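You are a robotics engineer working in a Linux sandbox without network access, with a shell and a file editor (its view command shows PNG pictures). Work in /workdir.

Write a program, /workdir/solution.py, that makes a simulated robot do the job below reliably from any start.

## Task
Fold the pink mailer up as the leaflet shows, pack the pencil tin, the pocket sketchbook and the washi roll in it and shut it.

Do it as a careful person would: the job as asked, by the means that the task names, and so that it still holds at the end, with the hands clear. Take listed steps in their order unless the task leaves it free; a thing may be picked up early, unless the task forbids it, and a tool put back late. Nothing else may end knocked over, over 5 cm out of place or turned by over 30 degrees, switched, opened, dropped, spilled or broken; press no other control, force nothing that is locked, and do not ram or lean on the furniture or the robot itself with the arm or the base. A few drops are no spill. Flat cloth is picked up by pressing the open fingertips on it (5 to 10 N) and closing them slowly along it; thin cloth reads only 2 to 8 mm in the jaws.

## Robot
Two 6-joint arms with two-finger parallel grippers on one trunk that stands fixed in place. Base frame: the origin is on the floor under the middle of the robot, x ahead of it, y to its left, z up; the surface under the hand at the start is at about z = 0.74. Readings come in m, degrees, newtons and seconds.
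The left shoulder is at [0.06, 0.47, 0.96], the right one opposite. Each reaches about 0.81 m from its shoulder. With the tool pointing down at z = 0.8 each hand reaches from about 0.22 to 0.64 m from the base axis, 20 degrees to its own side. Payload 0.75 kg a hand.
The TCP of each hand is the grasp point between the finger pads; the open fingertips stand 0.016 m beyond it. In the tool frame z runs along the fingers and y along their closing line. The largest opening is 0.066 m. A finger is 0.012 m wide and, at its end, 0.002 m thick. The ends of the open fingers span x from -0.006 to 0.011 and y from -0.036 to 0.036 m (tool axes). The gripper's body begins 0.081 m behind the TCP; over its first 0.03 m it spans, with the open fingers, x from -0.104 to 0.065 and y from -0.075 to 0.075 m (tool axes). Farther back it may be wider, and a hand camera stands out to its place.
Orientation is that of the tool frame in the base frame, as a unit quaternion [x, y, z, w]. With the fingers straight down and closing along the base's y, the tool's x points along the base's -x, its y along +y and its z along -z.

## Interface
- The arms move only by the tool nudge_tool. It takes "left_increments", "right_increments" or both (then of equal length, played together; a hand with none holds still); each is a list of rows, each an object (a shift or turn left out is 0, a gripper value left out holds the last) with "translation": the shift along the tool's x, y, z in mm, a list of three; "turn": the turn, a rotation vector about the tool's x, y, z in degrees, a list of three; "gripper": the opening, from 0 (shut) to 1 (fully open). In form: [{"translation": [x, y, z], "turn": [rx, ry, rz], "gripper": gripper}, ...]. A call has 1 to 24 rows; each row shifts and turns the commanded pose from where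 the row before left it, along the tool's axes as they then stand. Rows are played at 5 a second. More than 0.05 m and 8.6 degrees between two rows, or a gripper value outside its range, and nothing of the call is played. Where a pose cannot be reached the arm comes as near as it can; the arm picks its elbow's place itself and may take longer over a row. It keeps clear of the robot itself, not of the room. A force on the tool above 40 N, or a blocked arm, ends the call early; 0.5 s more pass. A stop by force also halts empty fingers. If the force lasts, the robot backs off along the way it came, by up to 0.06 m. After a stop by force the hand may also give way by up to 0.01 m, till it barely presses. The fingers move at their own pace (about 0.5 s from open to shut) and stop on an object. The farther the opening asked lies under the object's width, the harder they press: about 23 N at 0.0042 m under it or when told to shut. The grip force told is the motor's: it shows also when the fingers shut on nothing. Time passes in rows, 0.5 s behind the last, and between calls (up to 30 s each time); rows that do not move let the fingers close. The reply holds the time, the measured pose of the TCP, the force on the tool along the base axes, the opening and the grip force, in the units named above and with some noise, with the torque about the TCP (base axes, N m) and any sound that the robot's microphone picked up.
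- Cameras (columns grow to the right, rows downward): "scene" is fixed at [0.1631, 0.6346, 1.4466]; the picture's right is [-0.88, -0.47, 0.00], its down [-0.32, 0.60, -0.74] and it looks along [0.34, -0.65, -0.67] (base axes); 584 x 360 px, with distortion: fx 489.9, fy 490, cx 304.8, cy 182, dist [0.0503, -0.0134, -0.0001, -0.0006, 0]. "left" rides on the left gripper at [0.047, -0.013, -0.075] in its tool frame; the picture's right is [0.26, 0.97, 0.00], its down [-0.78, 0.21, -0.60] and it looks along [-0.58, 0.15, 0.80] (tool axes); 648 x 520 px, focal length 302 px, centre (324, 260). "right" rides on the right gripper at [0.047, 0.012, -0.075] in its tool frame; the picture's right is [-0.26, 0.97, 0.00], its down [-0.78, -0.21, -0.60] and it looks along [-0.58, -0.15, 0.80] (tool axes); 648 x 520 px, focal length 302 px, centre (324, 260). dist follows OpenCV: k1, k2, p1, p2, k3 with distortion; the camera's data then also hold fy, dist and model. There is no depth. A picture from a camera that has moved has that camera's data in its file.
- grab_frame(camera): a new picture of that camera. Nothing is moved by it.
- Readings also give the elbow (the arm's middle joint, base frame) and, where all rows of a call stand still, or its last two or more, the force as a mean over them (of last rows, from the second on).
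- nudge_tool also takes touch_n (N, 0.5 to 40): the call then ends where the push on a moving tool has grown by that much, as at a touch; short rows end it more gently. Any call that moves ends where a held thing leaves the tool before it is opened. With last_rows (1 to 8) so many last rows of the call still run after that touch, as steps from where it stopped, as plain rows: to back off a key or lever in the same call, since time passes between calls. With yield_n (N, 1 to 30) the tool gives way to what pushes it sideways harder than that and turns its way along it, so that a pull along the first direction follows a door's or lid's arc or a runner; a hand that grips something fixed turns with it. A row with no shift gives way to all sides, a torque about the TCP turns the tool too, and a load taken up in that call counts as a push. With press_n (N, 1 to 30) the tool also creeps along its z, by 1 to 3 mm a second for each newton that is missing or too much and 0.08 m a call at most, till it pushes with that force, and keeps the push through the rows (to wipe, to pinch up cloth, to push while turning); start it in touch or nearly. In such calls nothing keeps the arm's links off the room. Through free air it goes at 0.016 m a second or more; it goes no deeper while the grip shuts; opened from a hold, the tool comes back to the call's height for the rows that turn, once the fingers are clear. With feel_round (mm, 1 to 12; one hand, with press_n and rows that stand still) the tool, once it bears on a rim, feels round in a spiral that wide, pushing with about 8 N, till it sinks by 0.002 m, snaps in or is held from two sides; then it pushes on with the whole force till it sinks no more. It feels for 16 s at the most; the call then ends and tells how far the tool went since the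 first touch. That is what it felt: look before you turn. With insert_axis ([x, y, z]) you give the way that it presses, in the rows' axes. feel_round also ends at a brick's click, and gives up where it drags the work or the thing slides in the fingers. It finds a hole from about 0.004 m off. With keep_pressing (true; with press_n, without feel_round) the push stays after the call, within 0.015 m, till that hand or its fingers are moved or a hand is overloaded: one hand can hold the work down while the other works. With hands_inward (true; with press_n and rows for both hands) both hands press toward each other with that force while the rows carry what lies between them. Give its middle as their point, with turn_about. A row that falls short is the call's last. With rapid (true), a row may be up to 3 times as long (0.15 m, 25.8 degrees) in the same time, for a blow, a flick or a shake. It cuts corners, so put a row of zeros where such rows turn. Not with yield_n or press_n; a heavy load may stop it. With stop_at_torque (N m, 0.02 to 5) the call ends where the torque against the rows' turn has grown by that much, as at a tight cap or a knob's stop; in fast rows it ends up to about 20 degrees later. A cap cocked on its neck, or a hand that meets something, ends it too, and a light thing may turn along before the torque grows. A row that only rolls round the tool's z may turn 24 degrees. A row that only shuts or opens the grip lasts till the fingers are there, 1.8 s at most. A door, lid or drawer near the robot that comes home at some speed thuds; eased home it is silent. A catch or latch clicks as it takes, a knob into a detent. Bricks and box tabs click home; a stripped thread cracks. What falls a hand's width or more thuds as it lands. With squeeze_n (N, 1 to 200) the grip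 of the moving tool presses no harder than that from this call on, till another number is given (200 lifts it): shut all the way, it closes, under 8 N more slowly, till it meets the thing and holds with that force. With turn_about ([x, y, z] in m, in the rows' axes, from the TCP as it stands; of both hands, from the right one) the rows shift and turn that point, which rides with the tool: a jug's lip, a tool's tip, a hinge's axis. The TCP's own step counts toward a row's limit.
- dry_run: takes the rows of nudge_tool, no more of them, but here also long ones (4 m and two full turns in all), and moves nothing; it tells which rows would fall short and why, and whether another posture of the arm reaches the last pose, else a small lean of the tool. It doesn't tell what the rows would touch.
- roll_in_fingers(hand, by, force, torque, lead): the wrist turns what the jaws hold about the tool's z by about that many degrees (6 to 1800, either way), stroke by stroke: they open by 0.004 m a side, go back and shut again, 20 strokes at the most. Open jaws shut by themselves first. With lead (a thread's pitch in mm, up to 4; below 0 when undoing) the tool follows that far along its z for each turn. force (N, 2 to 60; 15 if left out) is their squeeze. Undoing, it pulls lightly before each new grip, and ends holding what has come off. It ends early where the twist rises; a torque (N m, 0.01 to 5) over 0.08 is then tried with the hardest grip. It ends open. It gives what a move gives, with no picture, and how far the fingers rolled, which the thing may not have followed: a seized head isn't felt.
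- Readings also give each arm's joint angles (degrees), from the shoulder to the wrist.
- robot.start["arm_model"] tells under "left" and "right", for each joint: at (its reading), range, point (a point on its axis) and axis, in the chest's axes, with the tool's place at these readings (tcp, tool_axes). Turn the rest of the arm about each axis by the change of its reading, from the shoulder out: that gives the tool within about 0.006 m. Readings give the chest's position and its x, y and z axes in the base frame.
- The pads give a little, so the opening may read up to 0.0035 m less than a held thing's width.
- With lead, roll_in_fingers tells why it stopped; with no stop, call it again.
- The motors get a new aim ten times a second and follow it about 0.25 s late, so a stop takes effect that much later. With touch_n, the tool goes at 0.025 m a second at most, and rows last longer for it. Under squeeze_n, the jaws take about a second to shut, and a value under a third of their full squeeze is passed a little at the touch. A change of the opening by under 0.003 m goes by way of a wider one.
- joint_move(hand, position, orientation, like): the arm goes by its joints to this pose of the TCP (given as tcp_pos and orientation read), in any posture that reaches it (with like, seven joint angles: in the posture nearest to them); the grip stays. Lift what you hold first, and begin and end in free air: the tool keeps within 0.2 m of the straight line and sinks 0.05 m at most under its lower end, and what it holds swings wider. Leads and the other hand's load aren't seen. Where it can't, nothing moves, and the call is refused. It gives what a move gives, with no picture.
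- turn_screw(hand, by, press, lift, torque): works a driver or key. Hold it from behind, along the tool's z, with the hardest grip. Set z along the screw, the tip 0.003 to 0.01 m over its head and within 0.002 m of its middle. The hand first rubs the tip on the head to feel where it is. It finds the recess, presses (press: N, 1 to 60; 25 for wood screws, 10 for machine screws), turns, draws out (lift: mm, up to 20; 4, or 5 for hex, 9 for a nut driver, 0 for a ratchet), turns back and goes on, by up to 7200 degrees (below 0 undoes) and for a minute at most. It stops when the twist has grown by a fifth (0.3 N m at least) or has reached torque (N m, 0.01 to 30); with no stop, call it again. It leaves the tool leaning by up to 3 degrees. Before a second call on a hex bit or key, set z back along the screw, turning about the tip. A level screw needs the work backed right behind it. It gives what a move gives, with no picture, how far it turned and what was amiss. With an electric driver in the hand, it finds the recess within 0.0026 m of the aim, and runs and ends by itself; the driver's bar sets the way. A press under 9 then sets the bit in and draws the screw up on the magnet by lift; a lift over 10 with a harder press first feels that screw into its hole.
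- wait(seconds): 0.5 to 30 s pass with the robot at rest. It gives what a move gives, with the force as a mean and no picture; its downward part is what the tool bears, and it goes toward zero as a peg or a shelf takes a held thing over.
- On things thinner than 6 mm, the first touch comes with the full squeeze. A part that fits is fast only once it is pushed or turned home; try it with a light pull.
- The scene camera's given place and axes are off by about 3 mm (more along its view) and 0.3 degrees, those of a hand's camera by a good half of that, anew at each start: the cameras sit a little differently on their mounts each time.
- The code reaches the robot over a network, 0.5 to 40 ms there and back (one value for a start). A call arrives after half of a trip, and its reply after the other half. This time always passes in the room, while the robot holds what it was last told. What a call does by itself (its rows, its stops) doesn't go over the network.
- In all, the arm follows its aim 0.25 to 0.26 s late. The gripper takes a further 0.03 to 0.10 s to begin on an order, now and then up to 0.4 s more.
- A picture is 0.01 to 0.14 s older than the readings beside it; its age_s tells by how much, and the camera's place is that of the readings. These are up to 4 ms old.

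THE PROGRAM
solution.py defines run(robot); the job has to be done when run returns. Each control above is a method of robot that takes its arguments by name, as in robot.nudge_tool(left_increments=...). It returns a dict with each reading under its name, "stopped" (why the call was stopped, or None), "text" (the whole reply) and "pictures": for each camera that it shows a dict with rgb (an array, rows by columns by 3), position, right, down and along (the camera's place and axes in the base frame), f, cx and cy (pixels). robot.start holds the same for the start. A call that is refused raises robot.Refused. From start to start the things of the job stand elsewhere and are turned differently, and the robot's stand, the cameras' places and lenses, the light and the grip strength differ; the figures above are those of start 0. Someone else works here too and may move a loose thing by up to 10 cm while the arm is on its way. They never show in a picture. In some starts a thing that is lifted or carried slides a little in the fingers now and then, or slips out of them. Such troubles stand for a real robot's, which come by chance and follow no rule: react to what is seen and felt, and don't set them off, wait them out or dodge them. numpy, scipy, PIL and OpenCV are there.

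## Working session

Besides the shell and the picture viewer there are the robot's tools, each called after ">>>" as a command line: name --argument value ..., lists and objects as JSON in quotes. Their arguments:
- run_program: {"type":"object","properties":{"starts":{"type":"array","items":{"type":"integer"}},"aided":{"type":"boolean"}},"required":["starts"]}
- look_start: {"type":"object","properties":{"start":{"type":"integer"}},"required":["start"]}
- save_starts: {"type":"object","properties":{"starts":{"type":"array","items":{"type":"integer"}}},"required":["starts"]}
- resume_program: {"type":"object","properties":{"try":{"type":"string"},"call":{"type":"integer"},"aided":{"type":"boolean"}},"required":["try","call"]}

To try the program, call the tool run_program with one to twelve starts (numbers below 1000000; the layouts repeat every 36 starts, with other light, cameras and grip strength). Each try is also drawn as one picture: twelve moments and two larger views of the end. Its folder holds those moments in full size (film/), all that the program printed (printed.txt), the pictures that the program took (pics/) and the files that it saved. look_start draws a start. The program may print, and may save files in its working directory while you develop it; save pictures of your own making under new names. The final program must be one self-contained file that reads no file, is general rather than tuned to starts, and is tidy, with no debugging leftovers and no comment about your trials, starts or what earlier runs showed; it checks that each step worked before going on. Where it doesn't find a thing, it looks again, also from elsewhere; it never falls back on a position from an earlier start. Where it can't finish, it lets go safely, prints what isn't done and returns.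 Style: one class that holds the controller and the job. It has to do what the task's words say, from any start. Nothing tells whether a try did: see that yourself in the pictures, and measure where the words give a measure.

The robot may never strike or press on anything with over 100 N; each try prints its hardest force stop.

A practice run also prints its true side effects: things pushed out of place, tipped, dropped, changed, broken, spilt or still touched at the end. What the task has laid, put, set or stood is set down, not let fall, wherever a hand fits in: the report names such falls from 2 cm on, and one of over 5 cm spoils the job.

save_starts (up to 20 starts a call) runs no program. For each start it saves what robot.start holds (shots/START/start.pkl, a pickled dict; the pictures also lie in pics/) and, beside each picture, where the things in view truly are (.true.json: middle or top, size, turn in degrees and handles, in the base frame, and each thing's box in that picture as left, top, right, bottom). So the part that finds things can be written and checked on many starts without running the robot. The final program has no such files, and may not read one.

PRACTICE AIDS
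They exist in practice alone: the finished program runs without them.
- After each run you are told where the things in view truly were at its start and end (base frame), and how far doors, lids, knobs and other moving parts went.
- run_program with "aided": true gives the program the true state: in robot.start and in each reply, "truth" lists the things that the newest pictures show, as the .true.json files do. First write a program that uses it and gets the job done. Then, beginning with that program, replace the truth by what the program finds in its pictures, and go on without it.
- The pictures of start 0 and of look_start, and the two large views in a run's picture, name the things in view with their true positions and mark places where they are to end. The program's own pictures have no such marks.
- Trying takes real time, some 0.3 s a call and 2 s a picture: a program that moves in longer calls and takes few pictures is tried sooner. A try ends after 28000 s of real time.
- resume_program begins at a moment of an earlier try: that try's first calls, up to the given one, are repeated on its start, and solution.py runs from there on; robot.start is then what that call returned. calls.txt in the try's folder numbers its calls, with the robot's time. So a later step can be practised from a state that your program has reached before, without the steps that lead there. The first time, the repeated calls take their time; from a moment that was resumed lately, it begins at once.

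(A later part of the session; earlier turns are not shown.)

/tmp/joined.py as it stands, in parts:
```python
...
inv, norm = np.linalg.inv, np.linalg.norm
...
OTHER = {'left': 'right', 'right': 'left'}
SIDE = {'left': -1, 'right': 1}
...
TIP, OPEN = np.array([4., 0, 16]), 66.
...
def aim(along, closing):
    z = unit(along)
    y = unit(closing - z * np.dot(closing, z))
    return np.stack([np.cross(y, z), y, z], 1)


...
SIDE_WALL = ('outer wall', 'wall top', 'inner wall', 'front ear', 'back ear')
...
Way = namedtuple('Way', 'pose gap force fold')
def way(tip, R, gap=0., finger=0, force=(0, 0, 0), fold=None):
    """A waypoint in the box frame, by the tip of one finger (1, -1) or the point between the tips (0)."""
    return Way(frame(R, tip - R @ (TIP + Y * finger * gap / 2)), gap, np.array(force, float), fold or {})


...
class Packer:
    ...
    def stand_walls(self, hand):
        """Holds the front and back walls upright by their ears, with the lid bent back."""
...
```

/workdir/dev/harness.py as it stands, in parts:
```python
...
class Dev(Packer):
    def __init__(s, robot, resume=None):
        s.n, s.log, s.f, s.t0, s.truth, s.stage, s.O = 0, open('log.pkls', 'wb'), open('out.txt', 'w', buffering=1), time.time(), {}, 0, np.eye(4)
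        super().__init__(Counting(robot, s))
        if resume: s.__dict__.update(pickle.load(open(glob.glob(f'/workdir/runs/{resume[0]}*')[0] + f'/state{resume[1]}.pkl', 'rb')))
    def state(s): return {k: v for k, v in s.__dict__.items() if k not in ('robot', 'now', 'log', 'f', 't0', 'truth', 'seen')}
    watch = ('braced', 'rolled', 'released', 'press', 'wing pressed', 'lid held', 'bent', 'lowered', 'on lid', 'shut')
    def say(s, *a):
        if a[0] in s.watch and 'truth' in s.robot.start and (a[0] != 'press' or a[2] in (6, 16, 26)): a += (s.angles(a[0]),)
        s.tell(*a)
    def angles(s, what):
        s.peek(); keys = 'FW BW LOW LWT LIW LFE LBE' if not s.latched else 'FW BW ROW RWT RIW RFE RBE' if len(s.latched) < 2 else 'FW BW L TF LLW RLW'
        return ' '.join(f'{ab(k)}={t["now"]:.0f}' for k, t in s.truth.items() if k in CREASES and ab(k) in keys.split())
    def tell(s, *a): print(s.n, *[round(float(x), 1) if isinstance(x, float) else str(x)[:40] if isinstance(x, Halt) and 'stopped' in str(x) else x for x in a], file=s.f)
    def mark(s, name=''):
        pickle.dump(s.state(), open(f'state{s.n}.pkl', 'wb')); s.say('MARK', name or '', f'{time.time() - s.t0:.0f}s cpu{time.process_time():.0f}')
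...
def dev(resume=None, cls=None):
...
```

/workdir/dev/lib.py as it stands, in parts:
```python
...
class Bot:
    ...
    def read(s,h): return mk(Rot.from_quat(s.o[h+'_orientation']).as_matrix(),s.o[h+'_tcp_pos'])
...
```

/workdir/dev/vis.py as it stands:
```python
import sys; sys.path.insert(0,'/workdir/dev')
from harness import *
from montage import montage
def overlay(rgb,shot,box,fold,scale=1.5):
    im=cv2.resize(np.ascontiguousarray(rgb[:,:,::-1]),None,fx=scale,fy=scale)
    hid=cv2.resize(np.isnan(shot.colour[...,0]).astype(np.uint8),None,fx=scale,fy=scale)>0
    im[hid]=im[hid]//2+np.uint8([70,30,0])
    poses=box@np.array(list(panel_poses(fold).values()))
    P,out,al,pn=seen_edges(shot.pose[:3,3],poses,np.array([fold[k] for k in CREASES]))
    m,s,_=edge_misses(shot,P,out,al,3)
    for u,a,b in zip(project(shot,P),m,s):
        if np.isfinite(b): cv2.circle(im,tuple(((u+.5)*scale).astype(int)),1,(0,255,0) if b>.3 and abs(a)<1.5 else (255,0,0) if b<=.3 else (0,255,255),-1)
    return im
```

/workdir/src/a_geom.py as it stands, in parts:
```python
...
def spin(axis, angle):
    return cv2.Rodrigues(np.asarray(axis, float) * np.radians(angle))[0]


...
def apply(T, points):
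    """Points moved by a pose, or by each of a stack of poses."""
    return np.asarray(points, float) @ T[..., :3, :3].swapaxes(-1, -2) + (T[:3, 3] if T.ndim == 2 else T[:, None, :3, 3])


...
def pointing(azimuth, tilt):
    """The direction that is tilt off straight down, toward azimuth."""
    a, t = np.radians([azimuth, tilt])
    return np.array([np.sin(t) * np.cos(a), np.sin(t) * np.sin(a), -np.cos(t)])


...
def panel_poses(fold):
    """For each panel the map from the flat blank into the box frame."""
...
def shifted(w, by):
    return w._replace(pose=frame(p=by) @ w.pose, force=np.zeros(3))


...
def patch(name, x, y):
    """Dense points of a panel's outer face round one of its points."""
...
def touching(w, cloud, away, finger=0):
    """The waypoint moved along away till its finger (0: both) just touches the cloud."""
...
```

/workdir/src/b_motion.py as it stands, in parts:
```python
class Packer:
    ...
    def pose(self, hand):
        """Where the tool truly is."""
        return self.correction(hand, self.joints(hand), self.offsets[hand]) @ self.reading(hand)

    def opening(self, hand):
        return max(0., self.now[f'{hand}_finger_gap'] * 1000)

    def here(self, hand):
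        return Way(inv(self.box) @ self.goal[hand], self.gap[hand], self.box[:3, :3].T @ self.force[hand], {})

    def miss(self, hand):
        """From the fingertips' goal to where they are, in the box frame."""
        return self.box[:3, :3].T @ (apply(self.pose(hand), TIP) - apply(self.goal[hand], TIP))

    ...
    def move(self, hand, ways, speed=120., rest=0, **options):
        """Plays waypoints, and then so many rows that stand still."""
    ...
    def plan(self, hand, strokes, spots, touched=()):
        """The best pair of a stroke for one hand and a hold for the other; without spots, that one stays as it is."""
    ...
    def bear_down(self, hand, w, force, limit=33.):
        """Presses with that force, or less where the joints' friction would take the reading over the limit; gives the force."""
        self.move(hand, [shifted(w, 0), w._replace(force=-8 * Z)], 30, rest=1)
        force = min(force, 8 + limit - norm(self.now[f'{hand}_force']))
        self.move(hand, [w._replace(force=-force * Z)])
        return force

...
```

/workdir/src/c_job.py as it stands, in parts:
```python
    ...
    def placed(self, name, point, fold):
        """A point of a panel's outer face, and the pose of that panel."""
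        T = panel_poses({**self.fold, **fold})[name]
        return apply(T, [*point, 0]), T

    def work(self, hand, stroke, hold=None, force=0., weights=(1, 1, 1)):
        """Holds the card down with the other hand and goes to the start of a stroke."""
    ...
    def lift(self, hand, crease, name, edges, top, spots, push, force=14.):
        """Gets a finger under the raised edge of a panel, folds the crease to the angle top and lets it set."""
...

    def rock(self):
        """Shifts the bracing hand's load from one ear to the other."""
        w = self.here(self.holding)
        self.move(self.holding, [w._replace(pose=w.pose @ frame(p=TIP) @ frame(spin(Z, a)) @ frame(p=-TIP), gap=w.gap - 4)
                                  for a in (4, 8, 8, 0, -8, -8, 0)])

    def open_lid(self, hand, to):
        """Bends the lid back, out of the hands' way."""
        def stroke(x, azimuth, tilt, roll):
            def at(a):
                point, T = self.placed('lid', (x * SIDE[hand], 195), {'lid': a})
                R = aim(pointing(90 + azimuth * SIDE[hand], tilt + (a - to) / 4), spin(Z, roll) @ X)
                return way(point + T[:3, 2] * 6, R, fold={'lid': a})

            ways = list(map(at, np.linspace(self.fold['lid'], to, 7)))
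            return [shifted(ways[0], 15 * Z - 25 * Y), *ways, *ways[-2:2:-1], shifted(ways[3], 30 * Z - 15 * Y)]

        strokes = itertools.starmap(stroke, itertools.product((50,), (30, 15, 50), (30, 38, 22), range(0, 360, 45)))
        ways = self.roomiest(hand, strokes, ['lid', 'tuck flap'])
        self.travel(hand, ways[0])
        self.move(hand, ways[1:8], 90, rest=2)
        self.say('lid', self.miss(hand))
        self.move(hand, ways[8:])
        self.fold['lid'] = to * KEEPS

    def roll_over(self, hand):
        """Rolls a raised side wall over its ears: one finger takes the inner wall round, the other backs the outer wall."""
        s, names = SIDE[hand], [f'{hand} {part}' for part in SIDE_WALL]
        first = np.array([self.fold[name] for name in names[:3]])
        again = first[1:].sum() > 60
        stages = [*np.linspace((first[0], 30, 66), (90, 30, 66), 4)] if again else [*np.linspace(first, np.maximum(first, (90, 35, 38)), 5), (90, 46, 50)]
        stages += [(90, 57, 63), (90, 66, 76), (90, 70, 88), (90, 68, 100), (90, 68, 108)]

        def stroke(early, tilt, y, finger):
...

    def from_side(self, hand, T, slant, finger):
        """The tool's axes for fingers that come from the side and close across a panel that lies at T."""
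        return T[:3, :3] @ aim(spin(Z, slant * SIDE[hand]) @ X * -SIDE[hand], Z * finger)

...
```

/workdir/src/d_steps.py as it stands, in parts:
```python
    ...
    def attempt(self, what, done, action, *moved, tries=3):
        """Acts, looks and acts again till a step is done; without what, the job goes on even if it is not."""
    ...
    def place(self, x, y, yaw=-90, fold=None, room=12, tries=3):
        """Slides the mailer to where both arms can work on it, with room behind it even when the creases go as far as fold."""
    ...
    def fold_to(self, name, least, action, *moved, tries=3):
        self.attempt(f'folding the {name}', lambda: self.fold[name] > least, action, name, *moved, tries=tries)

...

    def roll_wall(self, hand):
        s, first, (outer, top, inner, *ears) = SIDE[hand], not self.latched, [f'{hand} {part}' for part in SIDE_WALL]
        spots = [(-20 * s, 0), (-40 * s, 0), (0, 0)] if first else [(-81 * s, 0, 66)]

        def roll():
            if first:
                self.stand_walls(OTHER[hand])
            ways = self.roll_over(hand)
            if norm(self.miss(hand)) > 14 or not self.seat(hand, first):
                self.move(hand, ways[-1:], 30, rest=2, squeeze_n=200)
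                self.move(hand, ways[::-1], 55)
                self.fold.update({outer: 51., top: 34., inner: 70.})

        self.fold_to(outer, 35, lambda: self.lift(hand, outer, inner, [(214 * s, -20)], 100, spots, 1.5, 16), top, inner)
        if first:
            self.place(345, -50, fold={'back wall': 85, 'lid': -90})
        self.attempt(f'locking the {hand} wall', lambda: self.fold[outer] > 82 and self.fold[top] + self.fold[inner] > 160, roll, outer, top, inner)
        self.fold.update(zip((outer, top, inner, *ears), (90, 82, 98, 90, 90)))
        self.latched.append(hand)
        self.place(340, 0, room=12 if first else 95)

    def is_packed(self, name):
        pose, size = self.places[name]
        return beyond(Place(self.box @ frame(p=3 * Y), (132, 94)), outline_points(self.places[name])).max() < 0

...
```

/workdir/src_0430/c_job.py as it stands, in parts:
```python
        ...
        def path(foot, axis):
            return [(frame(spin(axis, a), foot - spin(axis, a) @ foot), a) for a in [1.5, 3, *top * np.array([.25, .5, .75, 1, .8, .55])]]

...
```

```bash
cd /workdir; cat src/b_sight.py; ./o 100_start20 | cut -c1-170
```

```text
    # ------------------------------------------------------------ seeing

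    def raw_shot(self, camera, picture=None):
        picture = picture or self.robot.grab_frame(camera=camera)['pictures'][camera]
        return develop(camera, picture, self.joints(camera) if camera in HANDS else None, self.table_colour[camera])

    def calibrated(self, shot):
        arm = self.correction(shot.camera, shot.joints, self.offsets[shot.camera]) if shot.camera in HANDS else np.eye(4)
        return shot._replace(pose=arm @ shot.pose @ self.mount[shot.camera])

    def shot(self, camera):
        return self.calibrated(self.raw_shot(camera))

    def viewpoints(self, hand, targets, azimuths, tilts, distances):
        """Free poses, in the order given, in which the hand's camera sees a target beyond the fingers, and their joint angles."""
        eye = self.eye[hand]
        ray = aim(eye[:3, :3] @ [0, -.42, 1], Y)
        poses = []
        for target, tilt, distance, azimuth, roll in itertools.product(targets, tilts, distances, azimuths, range(0, 360, 45)):
            R = aim(pointing(azimuth, tilt), spin(Z, roll) @ Y) @ ray.T
            poses.append(frame(R, target - pointing(azimuth, tilt) * distance - R @ eye[:3, 3]))
        poses = np.array(poses)
        poses = poses[self.reach(hand, poses, OPEN) > 7]
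        return poses, inverse(hand, self.box @ poses)

    def view(self, hand, target, azimuths, tilts, distances):
        """Takes the hand's camera to where it sees a point of the box frame."""
        poses, q = self.viewpoints(hand, [target], azimuths, tilts, distances)
        cloud = thinned(self.obstacles(), 14)
        if self.holding:
            cloud = np.r_[cloud, self.arm_points(self.holding, self.here(self.holding))]
        effort = np.abs(q - self.joints(hand)).max(1) + np.abs(q[:, 5]) / 3 + np.arange(len(q))
        for pose in poses[effort.argsort()]:
            if hand_distance(pose, OPEN, cloud) > 22:
                w = Way(pose, OPEN, np.zeros(3), {})
                self.make_way(hand, [w])
                return self.travel(hand, w)
        self.travel(hand, self.parked(hand))

    def find_mailer(self):
        shots = [self.raw_shot(camera, self.now['pictures'][camera]) for camera in CAMERAS]
        self.eye = {shot.camera: inv(self.reading(shot.camera)) @ shot.pose for shot in shots[1:]}
        for aside in None, 0, -120:
            if aside is not None:
                for hand in HANDS:
                    self.travel(hand, shifted(self.parked(hand), Y * aside * -SIDE[hand]))
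                shots = list(map(self.raw_shot, CAMERAS))
            share, box = find_blank(shots)
            if share > .7:
                self.box = box
                self.rear = apply(box, EDGE_POINT)[:, 0].max()
                return
        raise Halt('the flat mailer was not found')

    def measure(self, camera):
        """A picture of the flat blank, and the camera's true pose from it if the blank's edges fit."""
        shot, still = self.raw_shot(camera), np.full(len(CREASES), 1e-3)
        seen, _ = fit_outline([shot], self.box, self.fold, np.r_[5, 25, 25, still * 0])
        fit = fit_edges([shot._replace(pose=self.box @ inv(seen) @ shot.pose)], self.box, self.fold,
                        np.r_[still[:3], still, [4] * 3, [25] * 3], (24, 16, 10, 6, 4, 3, 3)[3 * (camera == 'scene'):])
        agree, in_view = sum(fit.found.values())
        self.say('measure', camera, agree, in_view)
        if agree < max(70, .7 * in_view):
            return []
        around = sample(shot.colour, project(fit.shots[0], apply(self.box, EDGE_POINT + EDGE_OUT * 30))[None])[0]
        around = around[norm(around * [.2, 1, 1], axis=1) < .16]
        table = np.median(around, 0) * .7 if len(around) > 20 else np.zeros(3)
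        self.table_colour[camera] += table
        spread = inv(fit.information[-6:, -6:]) + np.diag([.03] * 3 + [.2] * 3) ** 2
        return [(shot._replace(colour=shot.colour - table), fit.shots[0].pose, np.linalg.cholesky(inv(spread)).T)]

    def calibrate(self):
        """Looks at the flat blank from several postures and finds the errors of the joints' readings and of the cameras' places."""
        views = []
        for hand in HANDS:
            self.travel(OTHER[hand], self.parked(OTHER[hand]))
            targets = [np.array([x, y, 0]) for x, y in ((0, 40), (-70, 0), (70, 0), (0, 130))]
            poses, q = self.viewpoints(hand, targets, range(0, 360, 40), (15, 32), (250, 300))
            scaled, good = q / [25, 25, 30, 50, 25, 120], 0
            novelty = 2 - norm(scaled - np.median(scaled, 0), axis=1)
            for number in range(8):
                best = novelty.argmax()
                novelty = np.minimum(novelty if number else np.inf, norm(scaled - scaled[best], axis=1))
                self.travel(hand, Way(poses[best], OPEN, np.zeros(3), {}))
                views += self.measure(hand)
                if sum(shot.camera == hand for shot, *_ in views) == 4:
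                    break
            else:
                raise Halt(f'the {hand} camera does not see the mailer')
            self.travel(hand, self.parked(hand))
        views += self.measure('scene')
        start = self.box
        spreads = np.r_[[1.2, .3, .3, 2, 2, 2] * 2, .3, .3, .3, 3, 3, 5, [.17, .17, .17, 1.5, 1.5, 2] * 2, 5, 30, 30]

        def misfit(x):
            values = x * spreads
            self.offsets = dict(zip(HANDS, values[:12].reshape(2, 6)))
            self.mount = {camera: nudged(np.eye(4), step) for camera, step in zip(CAMERAS, values[12:30].reshape(3, 6))}
            self.box = nudged(start, np.r_[0, 0, values[30:], 0])
            poses = [start @ inv(self.box) @ self.calibrated(shot).pose for shot, *_ in views]
            return np.concatenate([x] + [weight @ np.r_[rotvec(seen[:3, :3] @ T[:3, :3].T), seen[:3, 3] - T[:3, 3]]
                                         for T, (_, seen, weight) in zip(poses, views)])

        before = dict(self.offsets)
        chi = misfit(least_squares(misfit, np.zeros(len(spreads)), loss='soft_l1', f_scale=3, ftol=1e-4).x)
        self.say('calibrated', (chi ** 2).sum(), len(chi), *self.offsets.values())
        for hand in HANDS:
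            self.goal[hand] = forward(hand, inverse(hand, self.goal[hand]) + self.offsets[hand] - before[hand])
        return [self.calibrated(shot) for shot, *_ in views]

    def survey(self, shots):
        """Finds the table's edge, the things and their tray; the leaflet stands somewhere behind the blank."""
        self.ahead, self.front = find_table_edge(shots, self.box[:3, 3])
        self.rear = (apply(self.box, EDGE_POINT) @ self.ahead).max() + 10
        for name in THINGS:
            shots.append(self.find(name, shots))
        self.tray = find_tray(shots[-3:], np.array([place.pose[:2, 3] for place in self.places.values()]))

    def floor(self, point):
        """The height of what a thing at this point lies on."""
        if beyond(Place(self.box, (150, 100)), point) < 0:
            return TABLE + CARD
        return TABLE + TRAY_FLOOR * (not self.tray or beyond(self.tray, point) < 8)

    def find(self, name, shots=(), hand='left'):
        """Finds a thing from straight above; it is sought where other pictures show its colour, then all over the table."""
        hints = sorted((find_thing(shot, name, self.floor) for shot in [*shots, self.shot('scene')]), key=lambda pair: pair[0])
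        places = [self.places.get(name), hints[0][0] < 25 and hints[0][1], self.tray or next(iter(self.places.values()), None)]
        points, tried = [place.pose[:3, 3] for place in places if place], []
        points += [np.array([x, y, TABLE]) for y in (250, 60, -130, 420) for x in (450, 280, 620)]
        while points:
            point = points.pop(0)
            before = sum(norm((point - other)[:2]) < 45 for other in tried)
            if before < 3:
                tried.append(point)
                self.view(hand, apply(inv(self.box), point), np.arange(0, 360, 90) + 45 + 30 * before, (6, 18, 30), (230, 280, 190))
                shot = self.shot(hand)
                misfit, place = find_thing(shot, name, self.floor)
                self.say('find', name, misfit, place and place.pose[:3, 3], place and place.size)
                if misfit < 10 + 3 * before and norm(place.pose[:2, 3] - point[:2]) < 45:
                    self.places[name] = place
                    return shot
                if misfit < 40:
                    points.insert(0, place.pose[:3, 3])
        raise Halt(f'the {name} was not found')

    def look(self, *moved):
        """Measures where the mailer is and how far its creases are folded; the moved ones may be far off."""
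        fixed = [f'{side} {part}' for side in self.latched for part in SIDE_WALL]
        creases = np.array([.3 if name in fixed else 16 if name in moved else 1.5 if abs(self.fold[name]) < 3 else 4 for name in CREASES])
        for azimuths in (25, 0, 50), (-20, 60, -45):
            for hand in HANDS:
                if hand != self.holding:
                    self.view(hand, np.array([0, 25, 40]), [90 + SIDE[hand] * (90 - a) for a in azimuths], (35, 44, 53, 25), (310, 360, 420))
            shots = list(map(self.shot, CAMERAS))
            box, fold = fit_outline(shots, self.box, self.fold, np.r_[4, 10, 10, creases * (creases > 3)])
            play = [[.05] * 3 + [.3] * 3 if camera == 'scene' else [.4] * 3 + [2] * 3 if camera == self.holding else [.15] * 3 + [.7] * 3
                    for camera in CAMERAS]
            spreads = np.r_[3, 8, 8, creases, np.ravel(play)]
            fit = fit_edges(shots, box, fold, spreads, (8, 6, 4, 3, 3))
            for name in moved:
                if fit.found[name] @ [1, -.7] < 0:
                    others = [fit_edges(shots, fit.box, {**fit.fold, name: a}, spreads, (8, 5, 3, 3)) for a in range(0, 110, 15)]
                    fit = max([fit] + others, key=lambda fit: sum(fit.found.values()) @ [1, -.5])
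            agree, in_view = sum(fit.found.values())
            self.checked(fit, moved)
            self.box, self.fold = fit.box, fit.fold
            if agree > max(100, .5 * in_view):
                return
            creases = creases * 2
        raise Halt('the mailer is not seen as it should be')
288 MARK STAGE roll the left wall over 0s
288 place [345. -50.]
288 MARK locking the left wall 0s
294 braced 116 0.0 [0.9 -0.6 0.1] FW=93 BW=58 LFE=89 LBE=84
300 braced 116 0.0 [2.1 8.9 9.5] BW=79 FW=72
306 LOOK 1175/1255 (334,-52,-90) d(2,-12,-0) FW=73 BW=69 RLW=13 err 0.7 0.0 -0.1
312 braced 116 22.1 [1. 0.8 0.8] FW=88 BW=83
317 LOOK 720/831 (333,-53,-90) d(0,-0,0) FW=90 BW=83 err 0.8 0.0 0.0
319 lid [3.2 -1. 3.3]
324 LOOK 815/899 (334,-52,-90) d(-1,1,-0) FW=90 BW=83 L=-53 err 0.1 0.6 0.0
326 braced 19.9 [-0.9 3.1 2. ] FW=90 BW=84 LFE=89 LBE=84
331 rolled 17.3 [3.3 4.5 8. ] LWT=95 LIW=68 LOW=89 LBE=89 LFE=89 BW=85
331 seat 6.6 [-80. 16. 35.] [0. 71.9 -69.5] [-76. 36. 68.5] [-51.2 -13.7 -84.8] [-85.9 8.2 50.5]
335 pinched 18.6 [4. -1.8 1.3]
337 pinched 17.1 [3.5 -1.5 1.2]
341 released 17.8 [1.2 1. 1.5] LWT=88 LIW=77 LOW=89 LBE=89 LFE=89 BW=83 FW=83
347 press 0 6 [0.5 -2.8 -4.7] LWT=88 LIW=77 LOW=89 LBE=89 LFE=89 BW=83 FW=83
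348 press 0 11 [0.4 -2.7 -4.7]
350 press 0 16 [0.4 -2.8 -4.7] LWT=88 LIW=77 LOW=89 LBE=89 LFE=89 BW=83 FW=83
351 press 0 21 [0.5 -2.6 -4.7]
353 press 0 26 [0.3 -2.6 -4.7] LWT=88 LIW=77 LOW=89 LBE=89 LFE=89 BW=83 FW=83
357 press 1.5 6 [1.4 -3.4 -3.9] LWT=88 LIW=77 LOW=89 LBE=89 LFE=89 BW=83 FW=83
358 press 1.5 11 [1.2 -3.2 -3.9]
360 press 1.5 16 [1.3 -3.2 -3.9] LWT=88 LIW=77 LOW=89 LBE=89 LFE=89 BW=83 FW=83
361 press 1.5 21 [1.1 -3.1 -3.9]
363 press 1.5 26 [-0.1 -3.2 -3.7] LWT=88 LIW=77 LOW=89 LBE=89 LFE=89 BW=83 FW=83
374 LOOK 1308/1402 (338,-52,-90) d(0,4,0) FW=81 LOW=89 LWT=84(!70) LIW=92(!106) RBE=87 err 0.3 0.7 0.3
374 place [340. 0.]
374 MARK 146s
374 slide right 6 6 {'front wall': (80.9834810855353)} [0. 15.7 -98.8]
380 pinched 1.7 [-0.7 0.1 -3.8]
389 LOOK 1239/1396 (337,-1,-90) d(1,-3,0) FW=81 LWT=82(!70) LIW=105 RLW=13 RIW=17 err 0.4 -0.1 -0.4
389 MARK STAGE roll the right wall over 163s
389 MARK folding the right outer wall 163s
399 pressed [-0.2 -1.8 -1. ] [-0. -1.1 -0.2]
407 LOOK 1319/1520 (337,-1,-90) d(0,0,-0) LWT=82(!72) ROW=42 RWT=3 RIW=18 err 0.9 1.0 0.5
407 MARK locking the right wall 189s
413 rolled 13.1 [2. 3.9 3.2] RWT=14 RBE=88 RIW=62 ROW=55 RFE=90 FW=73 BW=69
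413 seat 5.8 [80. 8. 35.] [0. 71.9 -69.5] [76. 36. 68.5] [45.9 -26.5 -84.8] [-78.2 33.3 -52.7]
416 pinched 0.2 [1. 0.9 -1.6]
417 pinched 0.2 [1.1 0.9 -1.7]
419 released 0.2 [1.2 0.9 -1.8] RBE=88 RWT=3 RIW=35 ROW=64 BW=62 RFE=90 FW=73
424 press 0 6 [-4.8 -4.1 -13. ] RBE=88 RWT=3 RIW=34 ROW=64 BW=57 RFE=90
428 press 1.5 6 [-2.6 -2.7 -8. ] RBE=88 RWT=3 RIW=34 ROW=64 BW=57 RFE=90
438 LOOK 195/1078 (304,39,-79) d(-40,-33,11) FW=69(!73) BW=74(!57) L=-70 LFE=90(!86) LBE=90(!84) LOW=90(!52) LWT=82(!50) LIW=105(!61) RFE=104(!90) RLW=6(!13) ROW=105 RWT=
443 LOOK 197/1168 (301,46,-78) d(-8,-2,1) FW=83(!73) BW=80 L=-79(!-45) LFE=90(!86) LBE=90(!84) LOW=90(!52) LWT=82(!50) LIW=105(!61) RFE=114 RBE=105(!88) RLW=13 ROW=94 RWT
443 HALT the mailer is not seen as it should be
443 MARK end 238s
```

```bash
cd /workdir; cat dev/show.py; ./o 100_start20 326 345 | cut -c1-200; ls runs/100_start20* ; ls runs/100_start20*/pics | head -50
```

```text
from vis import *
# show.py RUN cols scale n,n,n [o] : o = overlay the state that followed
log=read_log(sys.argv[1])
ns=[int(x) for x in sys.argv[4].split(',')] if sys.argv[4]!='all' else [r['n'] for r in log]
rs=[r for r in log if r['n'] in ns]
ims=[np.ascontiguousarray(picture(r)['rgb'][:,:,::-1]) for r in rs]
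montage(ims,int(sys.argv[2]),'/workdir/view/a.png',float(sys.argv[3]),[f"{r['n']} {r['cam']}" for r in rs])
if len(sys.argv)>5: print(' '.join(f"{r['n']}{r['cam'][0]}" for r in log))
326 braced 19.9 [-0.9 3.1 2. ] FW=90 BW=84 LFE=89 LBE=84
326 room left left outer wall 10.0
326 travel left 15 14 23
327 . l 24 F [-0.8 0.7 1.8] ask [0. 0. 0.] tip [-206.4 7.4 90.4] miss [-0.5 -1.3 -1.8] gap 15.7 bias [0. 0. 0.1]
328 . l 2 F [-2.3 3.5 3. ] ask [0. 0. 0.] tip [-175.1 7.2 72.2] miss [0.9 -1.5 -0.1] gap 15.7 bias [0. -0. 0.1]
329 . l 1 F [-2.8 1.4 1.7] ask [0. 0. 0.] tip [-175.9 9.2 72.3] miss [-0. 0.6 0.1] gap 15.7 bias [0. -0. 0.1]
330 . l 24 F [-1.3 -0.2 3.2] ask [0. 2. -0.1] tip [-76. 12.5 36.5] miss [3.3 4.5 8. ] gap 17.3 bias [0. -0. 0.1]
331 rolled 17.3 [3.3 4.5 8. ] LWT=95 LIW=68 LOW=89 LBE=89 LFE=89 BW=85
331 seat 6.6 [-80. 16. 35.] [0. 71.9 -69.5] [-76. 36. 68.5] [-51.2 -13.7 -84.8] [-85.9 8.2 50.5]
332 . l 6 F [0.2 -3.2 2. ] ask [0. 0. 0.] tip [-77.2 12.2 38.7] miss [2.8 -3.8 3.7] gap 20.7 bias [0. -0. 0.1]
333 . l 1 F [-2.4 3.4 3.9] ask [0. 0. 0.] tip [-76.6 13.9 36.6] miss [3.4 -2.1 1.6] gap 20.8 bias [0. -0. 0.1]
334 . l 1 F [-0.6 -4.2 4.5] ask [0. 0. 0.] tip [-77. 14. 36.4] miss [3. -2. 1.4] gap 21.2 bias [0. -0. 0.1]
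335 . l 7 F [-0.2 -4.6 4.6] ask [0. 0. 0.] tip [-76. 14.2 36.3] miss [4. -1.8 1.3] gap 18.6 bias [0. -0. 0.1]
335 pinched 18.6 [4. -1.8 1.3]
336 . r 10 F [-0.7 -0.4 26.6] ask [0. 0. -18.] tip [65.4 -0.6 53.4] miss [0.8 1.9 0.5] gap 15.3 bias [0.1 -0.4 -0.1]
337 . l 5 F [-1.3 -2.3 5.1] ask [0. 0. 0.] tip [-76.5 14.5 36.2] miss [3.5 -1.5 1.2] gap 17.1 bias [0. -0. 0.1]
337 pinched 17.1 [3.5 -1.5 1.2]
338 . r 3 F [2.8 1.3 -3.6] ask [0. 0. 0.] tip [65.9 -0.2 65.3] miss [0.5 0.4 1.8] gap 16.2 bias [0.1 -0.4 -0.1]
339 . r 3 F [2.5 2. -3.5] ask [0. 0. 0.] tip [102.1 -1. 118.6] miss [-1.7 -0.2 0.7] gap 16.2 bias [0.1 -0.4 -0.1]
340 . l 3 F [-0.7 -1.8 5.6] ask [0. 0. 0.] tip [-78.8 17. 36.5] miss [1.2 1. 1.5] gap 17.8 bias [0. -0. 0.1]
341 released 17.8 [1.2 1. 1.5] LWT=88 LIW=77 LOW=89 LBE=89 LFE=89 BW=83 FW=83
341 travel right 16 14 31
342 . r 24 F [-1.1 -0.2 1.2] ask [0. 0. 0.] tip [-14.2 20.4 174.2] miss [29.9 -23.8 42.8] gap 2.3 bias [0.1 -0.4 -0.1]
343 . r 11 F [0.9 1. 1.7] ask [0. 0. 0.] tip [-44.1 47.4 134.1] miss [0. 3.2 2.8] gap 0.0 bias [0.1 -0.4 -0.1]
344 . r 7 F [-3.1 -4.3 0.6] ask [0. 0. 0.] tip [-72.7 36.1 78.8] miss [2.2 0.1 1.3] gap 0.0 bias [0.2 -0.4 -0. ]
345 . r 1 F [-4.3 -4.4 1.5] ask [0. 0. 0.] tip [-74.8 36.4 78.6] miss [0. 0.4 1.1] gap 0.0 bias [0.2 -0.4 -0. ]
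calls.txt
film
film.png
log.pkls
out.txt
pics
printed.txt
solution.py
state288.pkl
state374.pkl
state389.pkl
state407.pkl
state443.pkl
332_right.json
332_right.png
338_scene.json
338_scene.png
344_scene.json
344_scene.png
348_scene.json
348_scene.png
349_left.json
349_left.png
350_right.json
350_right.png
356_scene.json
356_scene.png
359_scene.json
359_scene.png
360_left.json
360_left.png
361_right.json
361_right.png
366_scene.json
366_scene.png
367_left.json
367_left.png
368_right.json
368_right.png
370_scene.json
370_scene.png
375_scene.json
375_scene.png
385_scene.json
385_scene.png
391_scene.json
391_scene.png
394_scene.json
394_scene.png
397_scene.json
397_scene.png
401_scene.json
401_scene.png
404_scene.json
404_scene.png
407_scene.json
407_scene.png
416_scene.json
416_scene.png
417_left.json
417_left.png
418_right.json
418_right.png
```

```bash
cd /workdir; python - <<'E'
import cv2, numpy as np
d='runs/100_start20/pics/'
import glob
d=glob.glob('runs/100_start20*')[0]+'/pics/'
a=[cv2.imread(d+n) for n in ('375_scene.png','385_scene.png','391_scene.png','416_scene.png')]
print([x.shape for x in a])
c=[cv2.resize(x[90:270,200:440],None,fx=3,fy=3,interpolation=cv2.INTER_CUBIC) for x in a]
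cv2.imwrite('view/a.png',np.vstack([np.hstack(c[:2]),np.hstack(c[2:])]))
E
```

```text
[(360, 584, 3), (360, 584, 3), (360, 584, 3), (360, 584, 3)]
```

View /workdir/view/a.png

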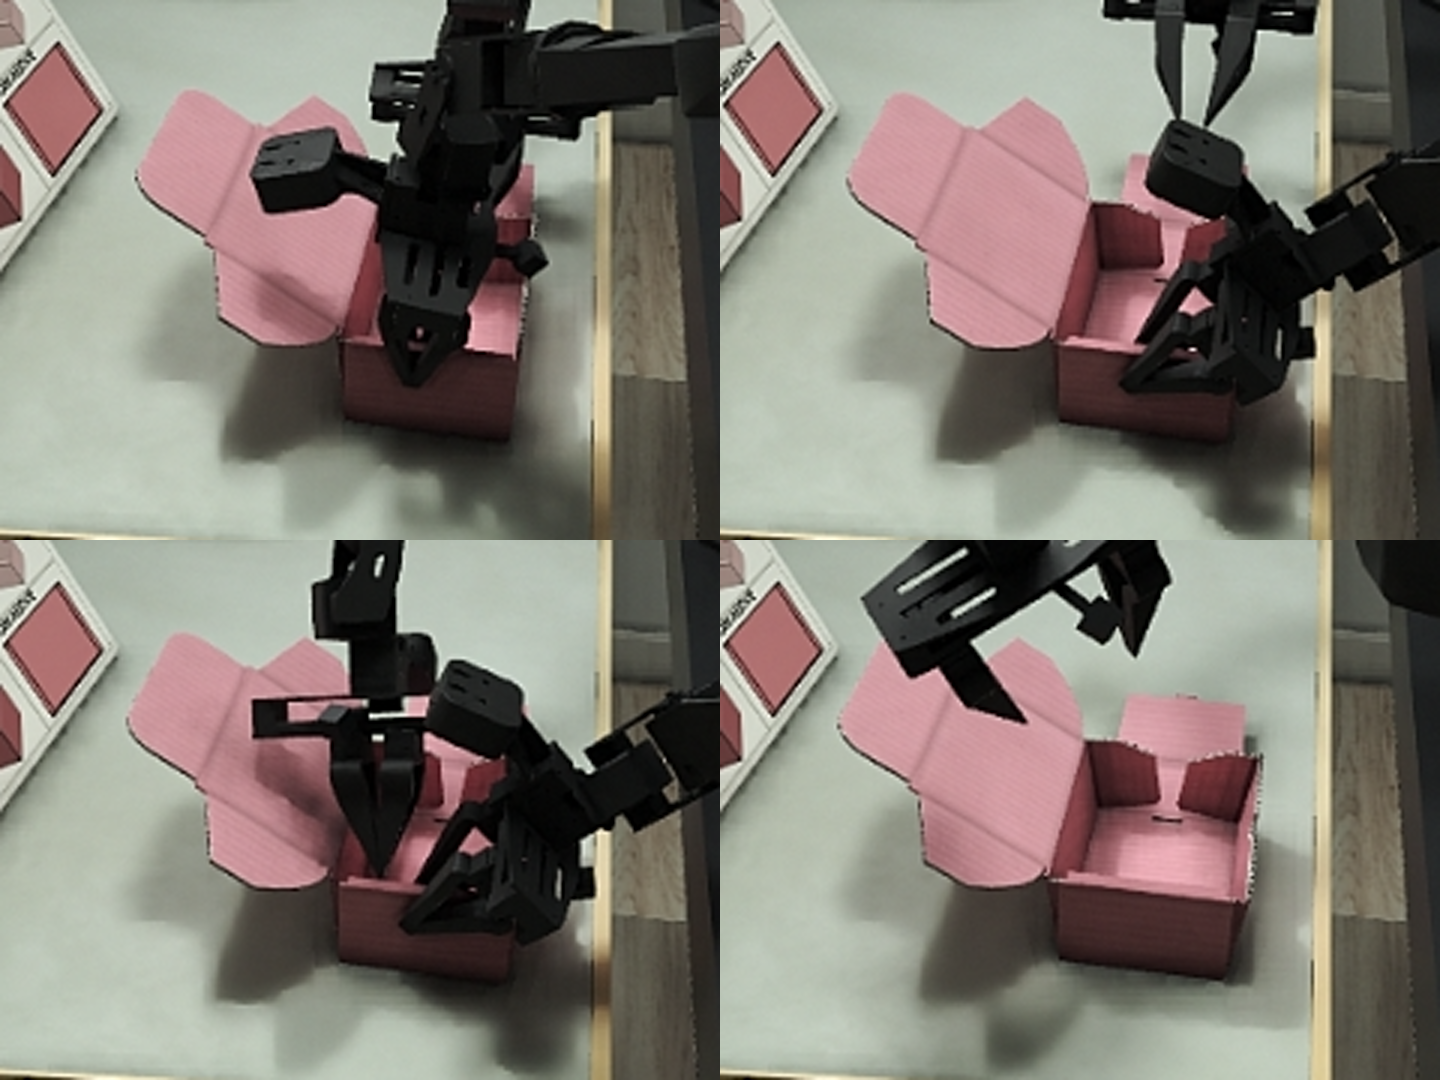

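```bash
cd /workdir; grep -l "heard" runs/*/out.txt 2>/dev/null | tr '\n' ' '; for r in $(grep -l "heard" runs/*/out.txt | tail -4); do echo; echo $r; grep -v -E '^[0-9]+ (\.|travel|tool|room|measure|nip|closed|plan|hold|find) ' $r | grep -B14 -A3 "heard" | sed 's/array//g; s/np.float64//g; s/  */ /g; s/\[ /[/g' | cut -c1-150 | head -40; done
```

```text
runs/064_start29/out.txt runs/073_start29/out.txt runs/075_start29/out.txt 
runs/064_start29/out.txt
419 shut 9.1 [86.8 17.9 70.4] [6. -7. -2.] [89.9, 69.4, 110.7] tab 77.0 2.67 81.3 81.5 1 1 -0.0 t0
422 (82, 10) 9.2 [82.3 18.1 65.6] [-2. 4. 16.] [90.0, 70.4, 109.6] tab 76.9 2.55 81.3 81.2 1 1 -0.0 t0
424 (82, 22) 9.2 [82.3 18.2 65.1] [1. 0. 28.] [90.3, 71.1, 109.0] tab 77.0 2.44 81.4 81.2 1 1 -0.0 t0
431 (79.5, 10) 9.2 [82.3 17.4 65.9] [0. 1. 15.] [90.2, 71.2, 108.9] tab 77.0 2.44 81.4 81.4 0 1 -0.0 t0
432 force left [-5.8 6. 27.3]
433 (79.5, 22) 9.2 [82.2 17.8 65.5] [-6. 6. 27.] [90.3, 71.7, 108.4] tab 76.9 2.37 81.5 81.4 1 1 -0.0 t0
438 (77, 10) 9.2 [77.6 19.8 65.2] [-4. 4. 17.] [90.2, 73.0, 107.2] tab 77.0 2.24 81.6 81.5 0 1 -0.0 t1
440 (77, 22) 9.5 [77.5 20. 64.3] [-0. -0. 27.] [90.1, 76.8, 103.5] tab 77.0 1.82 81.7 81.6 1 1 -0.2 t1
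446 NOTE heard: click
447 (74.5, 10) 9.5 [72.2 22. 55.6] [-1. 3. 11.] [89.6, 79.9, 100.5] tab 77.1 1.52 81.9 81.9 1 2 -0.4 t2
449 (74.5, 22) 9.3 [60.5 14.4 19.8] [2. -0. 5.] [89.6, 79.9, 100.5] tab 77.1 1.52 81.9 81.8 2 3 -0.9 t0
450 MARK end 58s

runs/073_start29/out.txt
387 seat 5.8 [-80. -8. 35.] [0. 53. -84.8] [-78.5 14. 68.5] [-67.1 -18. -71.9] [30.8 81.5 -49.1]
388 force right [-2.6 0. 28.3]
389 force right [-2.4 -0.6 30.1]
390 force right [-1.9 -0.8 28.5]
392 pinched 18.1 [1.1 -1.2 0. ] LWT=84 LIW=82 RFE=94 RBE=89 | -4 -3 2.0 t1 [89.0, 84.5, 82.3] tab 61.8 3.02 84.9 84.3
396 pinched 8.6 [-3. -1.4 -0.5] FW=88 LWT=70 LIW=110 RFE=90 RBE=84 | -4 -3 2.1 t0 [90.0, 70.4, 109.6] tab 76.9 2.55 87.9 -
401 released 9.2 [-2.5 -1. 0.2] FW=86 LWT=71 LIW=110 RFE=88 RBE=82 | -3 -5 0.4 t1 [89.9, 70.6, 109.5] tab 77.0 2.54 86.2 83.7
407 press 0 7 [-1. 3.2 2.6] FW=86 BW=81 L=-46 LWT=74 LIW=106 RFE=88 | -3 -6 1.0 t4 [89.9, 74.3, 105.9] tab 77.0 2.12 86.2 81.4
409 press 0 15 [-1.4 2.7 1.6] FW=86 BW=82 L=-46 LWT=79 LIW=101 RFE=88 | -3 -6 0.6 t3 [89.8, 78.9, 101.4] tab 77.0 1.61 86.2 81.7
410 NOTE heard: click
410 force right [0.4 -3.4 27.9]
411 press 0 24 [-2.1 0.2 0.1] FW=86 BW=82 L=-46 LWT=84 LIW=97 RFE=88 | -4 -7 0.5 t2 [89.6, 83.6, 96.8] tab 77.0 1.09 86.2 82.1
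413 MARK 62s

runs/075_start29/out.txt
449 seat 4.2 [80. 8. 35.] [0. 71.9 -69.5] [76. 24. 68.5] [51.2 -13.7 -84.8] [85.9 8.2 50.5]
455 pinched 15.7 [-1. 3.2 0.8] FW=84 RWT=78 RIW=91 | 0 4 2.5 t1 [89.1, 78.4, 91.4] tab 65.3 2.95 84.2 82.9
458 pinched 9.0 [-1.4 2.6 -0.1] FW=82 RWT=69 RIW=111 | -3 0 3.8 t0 [90.2, 69.4, 110.6] tab 76.9 2.64 82.5 82.9
463 released 9.5 [-1.8 2.7 0. ] FW=82 RWT=70 RIW=110 | -3 0 3.8 t0 [90.0, 69.6, 110.4] tab 76.9 2.64 82.5 82.9
468 NOTE heard: click
469 press 0 6 [0.1 -1.3 -0.9] FW=82 RWT=81 RIW=99 | -3 0 3.6 t0 [89.6, 81.0, 99.4] tab 77.0 1.39 82.3 82.9
471 MARK 90s
473 True
```

```bash
cd /workdir; cat > solution.py <<'E'
import sys; sys.path.insert(0,'/workdir/dev')
from harness import *
def job(s):
    hand='left'; sd=-1
    s.stand_walls('right')
    s.mark('braced')
    ways=s.roll_over(hand)
    s.mark('rolled')
    A=lambda t: s.tell(t, s.opening(hand), s.miss(hand), np.array(s.now[hand+'_force']), s.angles(''))
    w=s.here(hand)
    R=w.pose[:3,:3]
    s.move(hand,[w._replace(gap=30, force=np.zeros(3))],rest=2); A('opened')
    deep=way(np.array([sd*72.,0,14]),R,30)
    s.move(hand,[deep],30,rest=1); A('deep')
    pinch=way(np.array([sd*80.,0,14]),R,0)
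    s.move(hand,[pinch],10,rest=4,squeeze_n=22); A('pinch')
    for f in (12,22,30):
        s.move(hand,[shifted(pinch,-2*Z)._replace(force=-f*Z)],10,rest=2); A(f'down {f}')
    s.move(hand,[pinch],10,rest=1)
    s.move(hand,[pinch._replace(gap=24)],rest=3,squeeze_n=200); A('released')
    s.move(hand,[shifted(pinch,70*Z)._replace(gap=24)],60,rest=1); A('out')
run=dev(('097_start20',288))(job)
E
```

```text
(no output)
```

>>> resume_program --try "097_start20" --call 288 --aided true

```text
start 20: the program ran to its end; ended at 599 s after 62 calls; force stops 0; side effects: parcel right front ear is still touched; parcel right back ear is still touched; picture: runs/101_start20/film.png
truly, at the start (base frame, m): pink mailer middle [0.368, -0.08, 0.741], turned -75.0 degrees; pencil tin middle [0.601, 0.235, 0.754], turned -80.0 degrees; pink mailer inside top [0.371, -0.079, 0.743], turned -75.0 degrees; pocket sketchbook middle [0.447, 0.221, 0.754], turned -1.0 degrees; washi roll middle [0.525, 0.228, 0.754], turned -85.0 degrees; pink mailer right outer wall middle [0.398, -0.191, 0.741], turned to -0.0 degrees (shut 90.0, open 0.0); pink mailer back wall middle [0.448, -0.058, 0.741], turned to -0.0 degrees (shut 90.0, open 0.0); pink mailer right back ear middle [0.473, -0.158, 0.741], turned to 0.0 degrees (shut 90.0, open 0.0); pink mailer front wall middle [0.288, -0.102, 0.741], turned to 0.0 degrees (shut 90.0, open 0.0); pink mailer right wall top middle [0.407, -0.225, 0.741], turned to -0.0 degrees (shut 90.0, open 0.0); pink mailer right front ear middle [0.316, -0.201, 0.741], turned to -0.0 degrees (shut 90.0, open 0.0); pink mailer right inner wall middle [0.416, -0.258, 0.741], turned to -0.0 degrees (shut 90.0, open 0.0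); pink mailer lid middle [0.526, -0.037, 0.741], turned to -0.0 degrees (shut 90.0, open 0.0); pink mailer right lid wing middle [0.551, -0.129, 0.741], turned to 0.0 degrees (shut 90.0, open 0.0); pink mailer left back ear middle [0.419, 0.04, 0.741], turned to 0.0 degrees (shut 90.0, open 0.0); pink mailer left outer wall middle [0.337, 0.03, 0.741], turned to -0.0 degrees (shut 90.0, open 0.0)
truly, at the end (base frame, m): pink mailer middle [0.334, -0.056, 0.741], turned -93.0 degrees; pencil tin middle [0.601, 0.235, 0.754], turned -80.0 degrees; pink mailer inside top [0.338, -0.057, 0.743], turned -93.0 degrees; pocket sketchbook middle [0.447, 0.221, 0.754], turned -1.0 degrees; washi roll middle [0.525, 0.228, 0.754], turned -85.0 degrees; pink mailer left wall top middle [0.338, 0.024, 0.805], turned to 84.3 degrees (shut 90.0, open 0.0); pink mailer right front ear middle [0.3, -0.134, 0.772], turned to 91.2 degrees (shut 90.0, open 0.0); pink mailer right back ear middle [0.361, -0.138, 0.773], turned to 89.1 degrees (shut 90.0, open 0.0); pink mailer left inner wall middle [0.338, 0.02, 0.775], turned to 95.0 degrees (shut 90.0, open 0.0); pink mailer left outer wall middle [0.339, 0.027, 0.773], turned to 89.5 degrees (shut 90.0, open 0.0); pink mailer right outer wall middle [0.328, -0.171, 0.742], turned to 0.7 degrees (shut 90.0, open 0.0); pink mailer left back ear middle [0.37, 0.022, 0.773], turned to 89.4 degrees (shut 90.0, open 0.0); pink mailer left front ear middle [0.309, 0.025, 0.772], turned to 89.4 degrees (shut 90.0, open 0.0); pink mailer right wall top middle [0.326, -0.206, 0.742], turned to 1.2 degrees (shut 90.0, open 0.0); pink mailer left lid wing middle [0.437, 0.033, 0.832], turned to 0.2 degrees (shut 90.0, open 0.0); pink mailer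 front wall middle [0.282, -0.054, 0.773], turned to 88.5 degrees (shut 90.0, open 0.0)
truly, parts that move: pink mailer right outer wall turns from 90 (shut) to 0 (open) degrees: -0 at the start, -0 to 0.8 on the way, 0.7 at the end; pink mailer back wall turns from 90 (shut) to 0 (open) degrees: -0 at the start, -0 to 85.5 on the way, 85.4 at the end; pink mailer right back ear turns from 90 (shut) to 0 (open) degrees: 0 at the start, 0 to 92.6 on the way, 89.1 at the end; pink mailer front wall turns from 90 (shut) to 0 (open) degrees: 0 at the start, 0 to 92.7 on the way, 88.5 at the end; pink mailer right wall top turns from 90 (shut) to 0 (open) degrees: -0 at the start, -0 to 1.3 on the way, 1.2 at the end; pink mailer right front ear turns from 90 (shut) to 0 (open) degrees: -0 at the start, -0 to 91.2 on the way, 91.2 at the end; pink mailer right inner wall turns from 90 (shut) to 0 (open) degrees: -0 at the start, -0 to 18.6 on the way, 18.5 at the end; pink mailer lid turns from 90 (shut) to 0 (open) degrees: -0 at the start, -97.3 to 0.6 on the way, -52 at the end
```

```bash
cd /workdir; ./o 101_start20 326 400 | cut -c1-170 | grep -v " \. "
```

```text
327 braced 20.5 [1.7 2.3 1.1] FW=88 BW=85 LFE=89 LBE=84
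327 MARK braced 49s
327 room left left outer wall 10.0
327 travel left 15 14 29
333 rolled 18.3 [4. 4.2 8.8] LWT=98 LIW=63 LOW=90 LBE=89 LFE=90 BW=86 FW=88
333 MARK rolled 62s
335 opened 30.3 [4.3 4.3 6.7] [0.8 -1.8 1.4] LWT=96 LIW=57 LOW=89 LBE=89 LFE=89 BW=86 FW=88
337 deep 30.3 [1.7 0.3 5.3] [-1.9 4.1 2.3] LIW=60 LOW=89 LWT=97 LFE=89 LBE=89 FW=88 BW=86
339 pinch 8.4 [0.2 0.9 5.5] [1.5 -2.9 1.6] LIW=110 LOW=90 LFE=90 LWT=70 LBE=90 FW=88 BW=85
341 down 12 8.4 [0.2 0.9 7.1] [-0.1 -0.9 22.3] LIW=108 LOW=90 LFE=90 LWT=72 LBE=90 FW=88 BW=85
342 NOTE heard: click
343 down 22 8.5 [0.1 0.9 6. ] [-1. 1.3 28.9] LIW=99 LOW=90 LFE=89 LWT=82 LBE=89 FW=88 BW=85
345 down 30 8.5 [0.2 0.5 4.4] [2.2 -3.1 30.9] LOW=90 LIW=96 LFE=89 LWT=84 LBE=89 FW=88 BW=85
348 released 24.5 [-0.7 1.7 2.5] [1.6 -2.4 -1.6] LOW=90 LIW=95 LFE=89 LWT=84 LBE=89 FW=88 BW=85
350 out 24.5 [-1.8 1.8 0.9] [0.2 -0.3 -3.7] LWT=84 LIW=95 LOW=90 LBE=89 LFE=89 FW=88
350 MARK end 78s
```

```bash
cd /workdir; python - <<'E'
import re
p='src/c_job.py'; t=open(p).read()
a=t.index('    def rock(self):'); b=t.index('    def open_lid(')
t=t[:a]+t[b:]
a=t.index('    def roll_over(self'); b=t.index('    def from_side(')
t=t[:a]+'''    def roll_over(self, hand, spots):
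        """Rolls a raised side wall over its ears: one finger takes the inner wall round, the other backs the outer wall."""
        s, names = SIDE[hand], [f'{hand} {part}' for part in SIDE_WALL]
        first = np.array([self.fold[name] for name in names[:3]])
        again, over = first[1:].sum() > 60, first.sum() > 225
        stages = [*np.linspace((first[0], 30, 66), (90, 30, 66), 4)] if again else [*np.linspace(first, np.maximum(first, (90, 35, 38)), 5), (90, 46, 50)]
        stages += [(90, 57, 63), (90, 68, 74), (90, 80, 76), (90, 82, 76, 207)]

        def stroke(early, tilt, y, finger):
            def at(outer, top, inner, x=192):
                fold = dict(zip(names, (outer, top, inner, 90, 90) if outer > 80 else (outer, top, inner)))
                if again and outer < 90:
                    w, turn = at(90, top, inner), [panel_poses({**self.fold, names[0]: a})[names[0]] for a in (outer, 90)]
                    return Way(turn[0] @ inv(turn[1]) @ w.pose, w.gap, np.zeros(3), fold)
                lean = np.interp(outer + top + inner, (60, 100, 180, 248), (46, 36, 20, 2))
                R = spin(X, np.interp(lean, (20, 36), (tilt, early))) @ aim(pointing(90 + 90 * s, lean), -s * finger * X)
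                point, T = self.placed(names[2], (x * s, y), fold)
                gap = min((87 - s * point[0]) / np.cos(np.radians(lean)), OPEN)
                w = way(point, R, gap, finger, T[:3, 2] * 2 - Z * 3 * (x > 192), fold)
                return touching(w, apply(T, patch(names[2], x * s, y)), -T[:3, 2], finger)

            ways = list(itertools.starmap(at, stages))
            if over:
                return [shifted(ways[-1], Z * up)._replace(gap=50) for up in (100, 65, 30)] + ways[-1:]
            near = shifted(ways[0], s * 10 * X + again * 6 * Z)
            return [shifted(near, s * 30 * X + 20 * Z + again * 10 * Z), near, *ways]

        strokes = itertools.starmap(stroke, itertools.product((8, 0), (16, 8), (0, -8, 8), (s, -s)))
        ways, hold = self.plan(hand, strokes, spots, names)
        self.work(hand, ways, hold, 18)
        self.move(hand, ways[2:], 55, rest=1)
        self.fold.update(ways[-1].fold)
        self.say('rolled', self.opening(hand), self.miss(hand))
        return [shifted(w, 0) for w in ways]

    def seat(self, hand):
        """Pinches the rolled wall low down, which brings its tab over the slot, and drags it down till the tab clicks."""
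        low, clicks = self.here(hand), self.clicks
        pinch = way(np.array([80 * SIDE[hand], apply(low.pose, TIP)[1], 16]), low.pose[:3, :3])
        for force in 24, 28, 32:
            self.move(hand, [pinch], 10, rest=4)
            self.say('pinched', self.opening(hand), self.miss(hand))
            if self.opening(hand) < 12:
                self.bear_down(hand, pinch, force, 35)
                self.move(hand, [self.here(hand)], rest=3)
                self.say('seated', self.opening(hand), self.miss(hand), norm(self.now[f'{hand}_force']))
            self.move(hand, [pinch], 10, rest=1)
            if self.clicks > clicks:
                self.latched.append(hand)
                self.fold.update(zip([f'{hand} {part}' for part in SIDE_WALL], (90, 84, 96, 90, 90)))
                self.move(hand, [pinch._replace(gap=26)], rest=2)
                return self.move(hand, [shifted(pinch, 70 * Z)._replace(gap=26)], 70)
            self.move(hand, [shifted(low, 2 * Z)._replace(gap=self.opening(hand) + 8)], 10)

'''+t[b:]
open(p,'w').write(t)
p='src/d_steps.py'; t=open(p).read()
a=t.index('    def roll_wall(self'); b=t.index('    def is_packed(')
t=t[:a]+'''    def roll_wall(self, hand):
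        s, first, (outer, top, inner, *_) = SIDE[hand], not self.latched, [f'{hand} {part}' for part in SIDE_WALL]
        spots = [(-20 * s, 0), (-40 * s, 0), (0, 0)] if first else [(-81 * s, y, 66) for y in (0, -20, 20)]

        def roll():
            if first:
                self.stand_walls(OTHER[hand])
            ways = self.roll_over(hand, () if first else spots)
            if norm(self.miss(hand)) < 14:
                self.seat(hand)
            if hand not in self.latched:
                self.move(hand, ways[::-1], 55)
                self.fold.update({outer: 51., top: 34., inner: 70.})

        self.fold_to(outer, 35, lambda: self.lift(hand, outer, inner, [(214 * s, -20)], 100, spots, 1.5, 16), top, inner)
        if first:
            self.place(345, -50, fold={'back wall': 85, 'lid': -90})
        self.attempt(f'locking the {hand} wall', lambda: hand in self.latched, roll, outer, top, inner)
        self.place(340, 0, room=12 if first else 95)

'''+t[b:]
open(p,'w').write(t)
p='dev/harness.py'; t=open(p).read()
t=t.replace("watch = ('braced', 'rolled', 'released', 'press',","watch = ('braced', 'rolled', 'seated',")
open(p,'w').write(t)
E
./r 097_start29 311
```

```text
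(no output)
```

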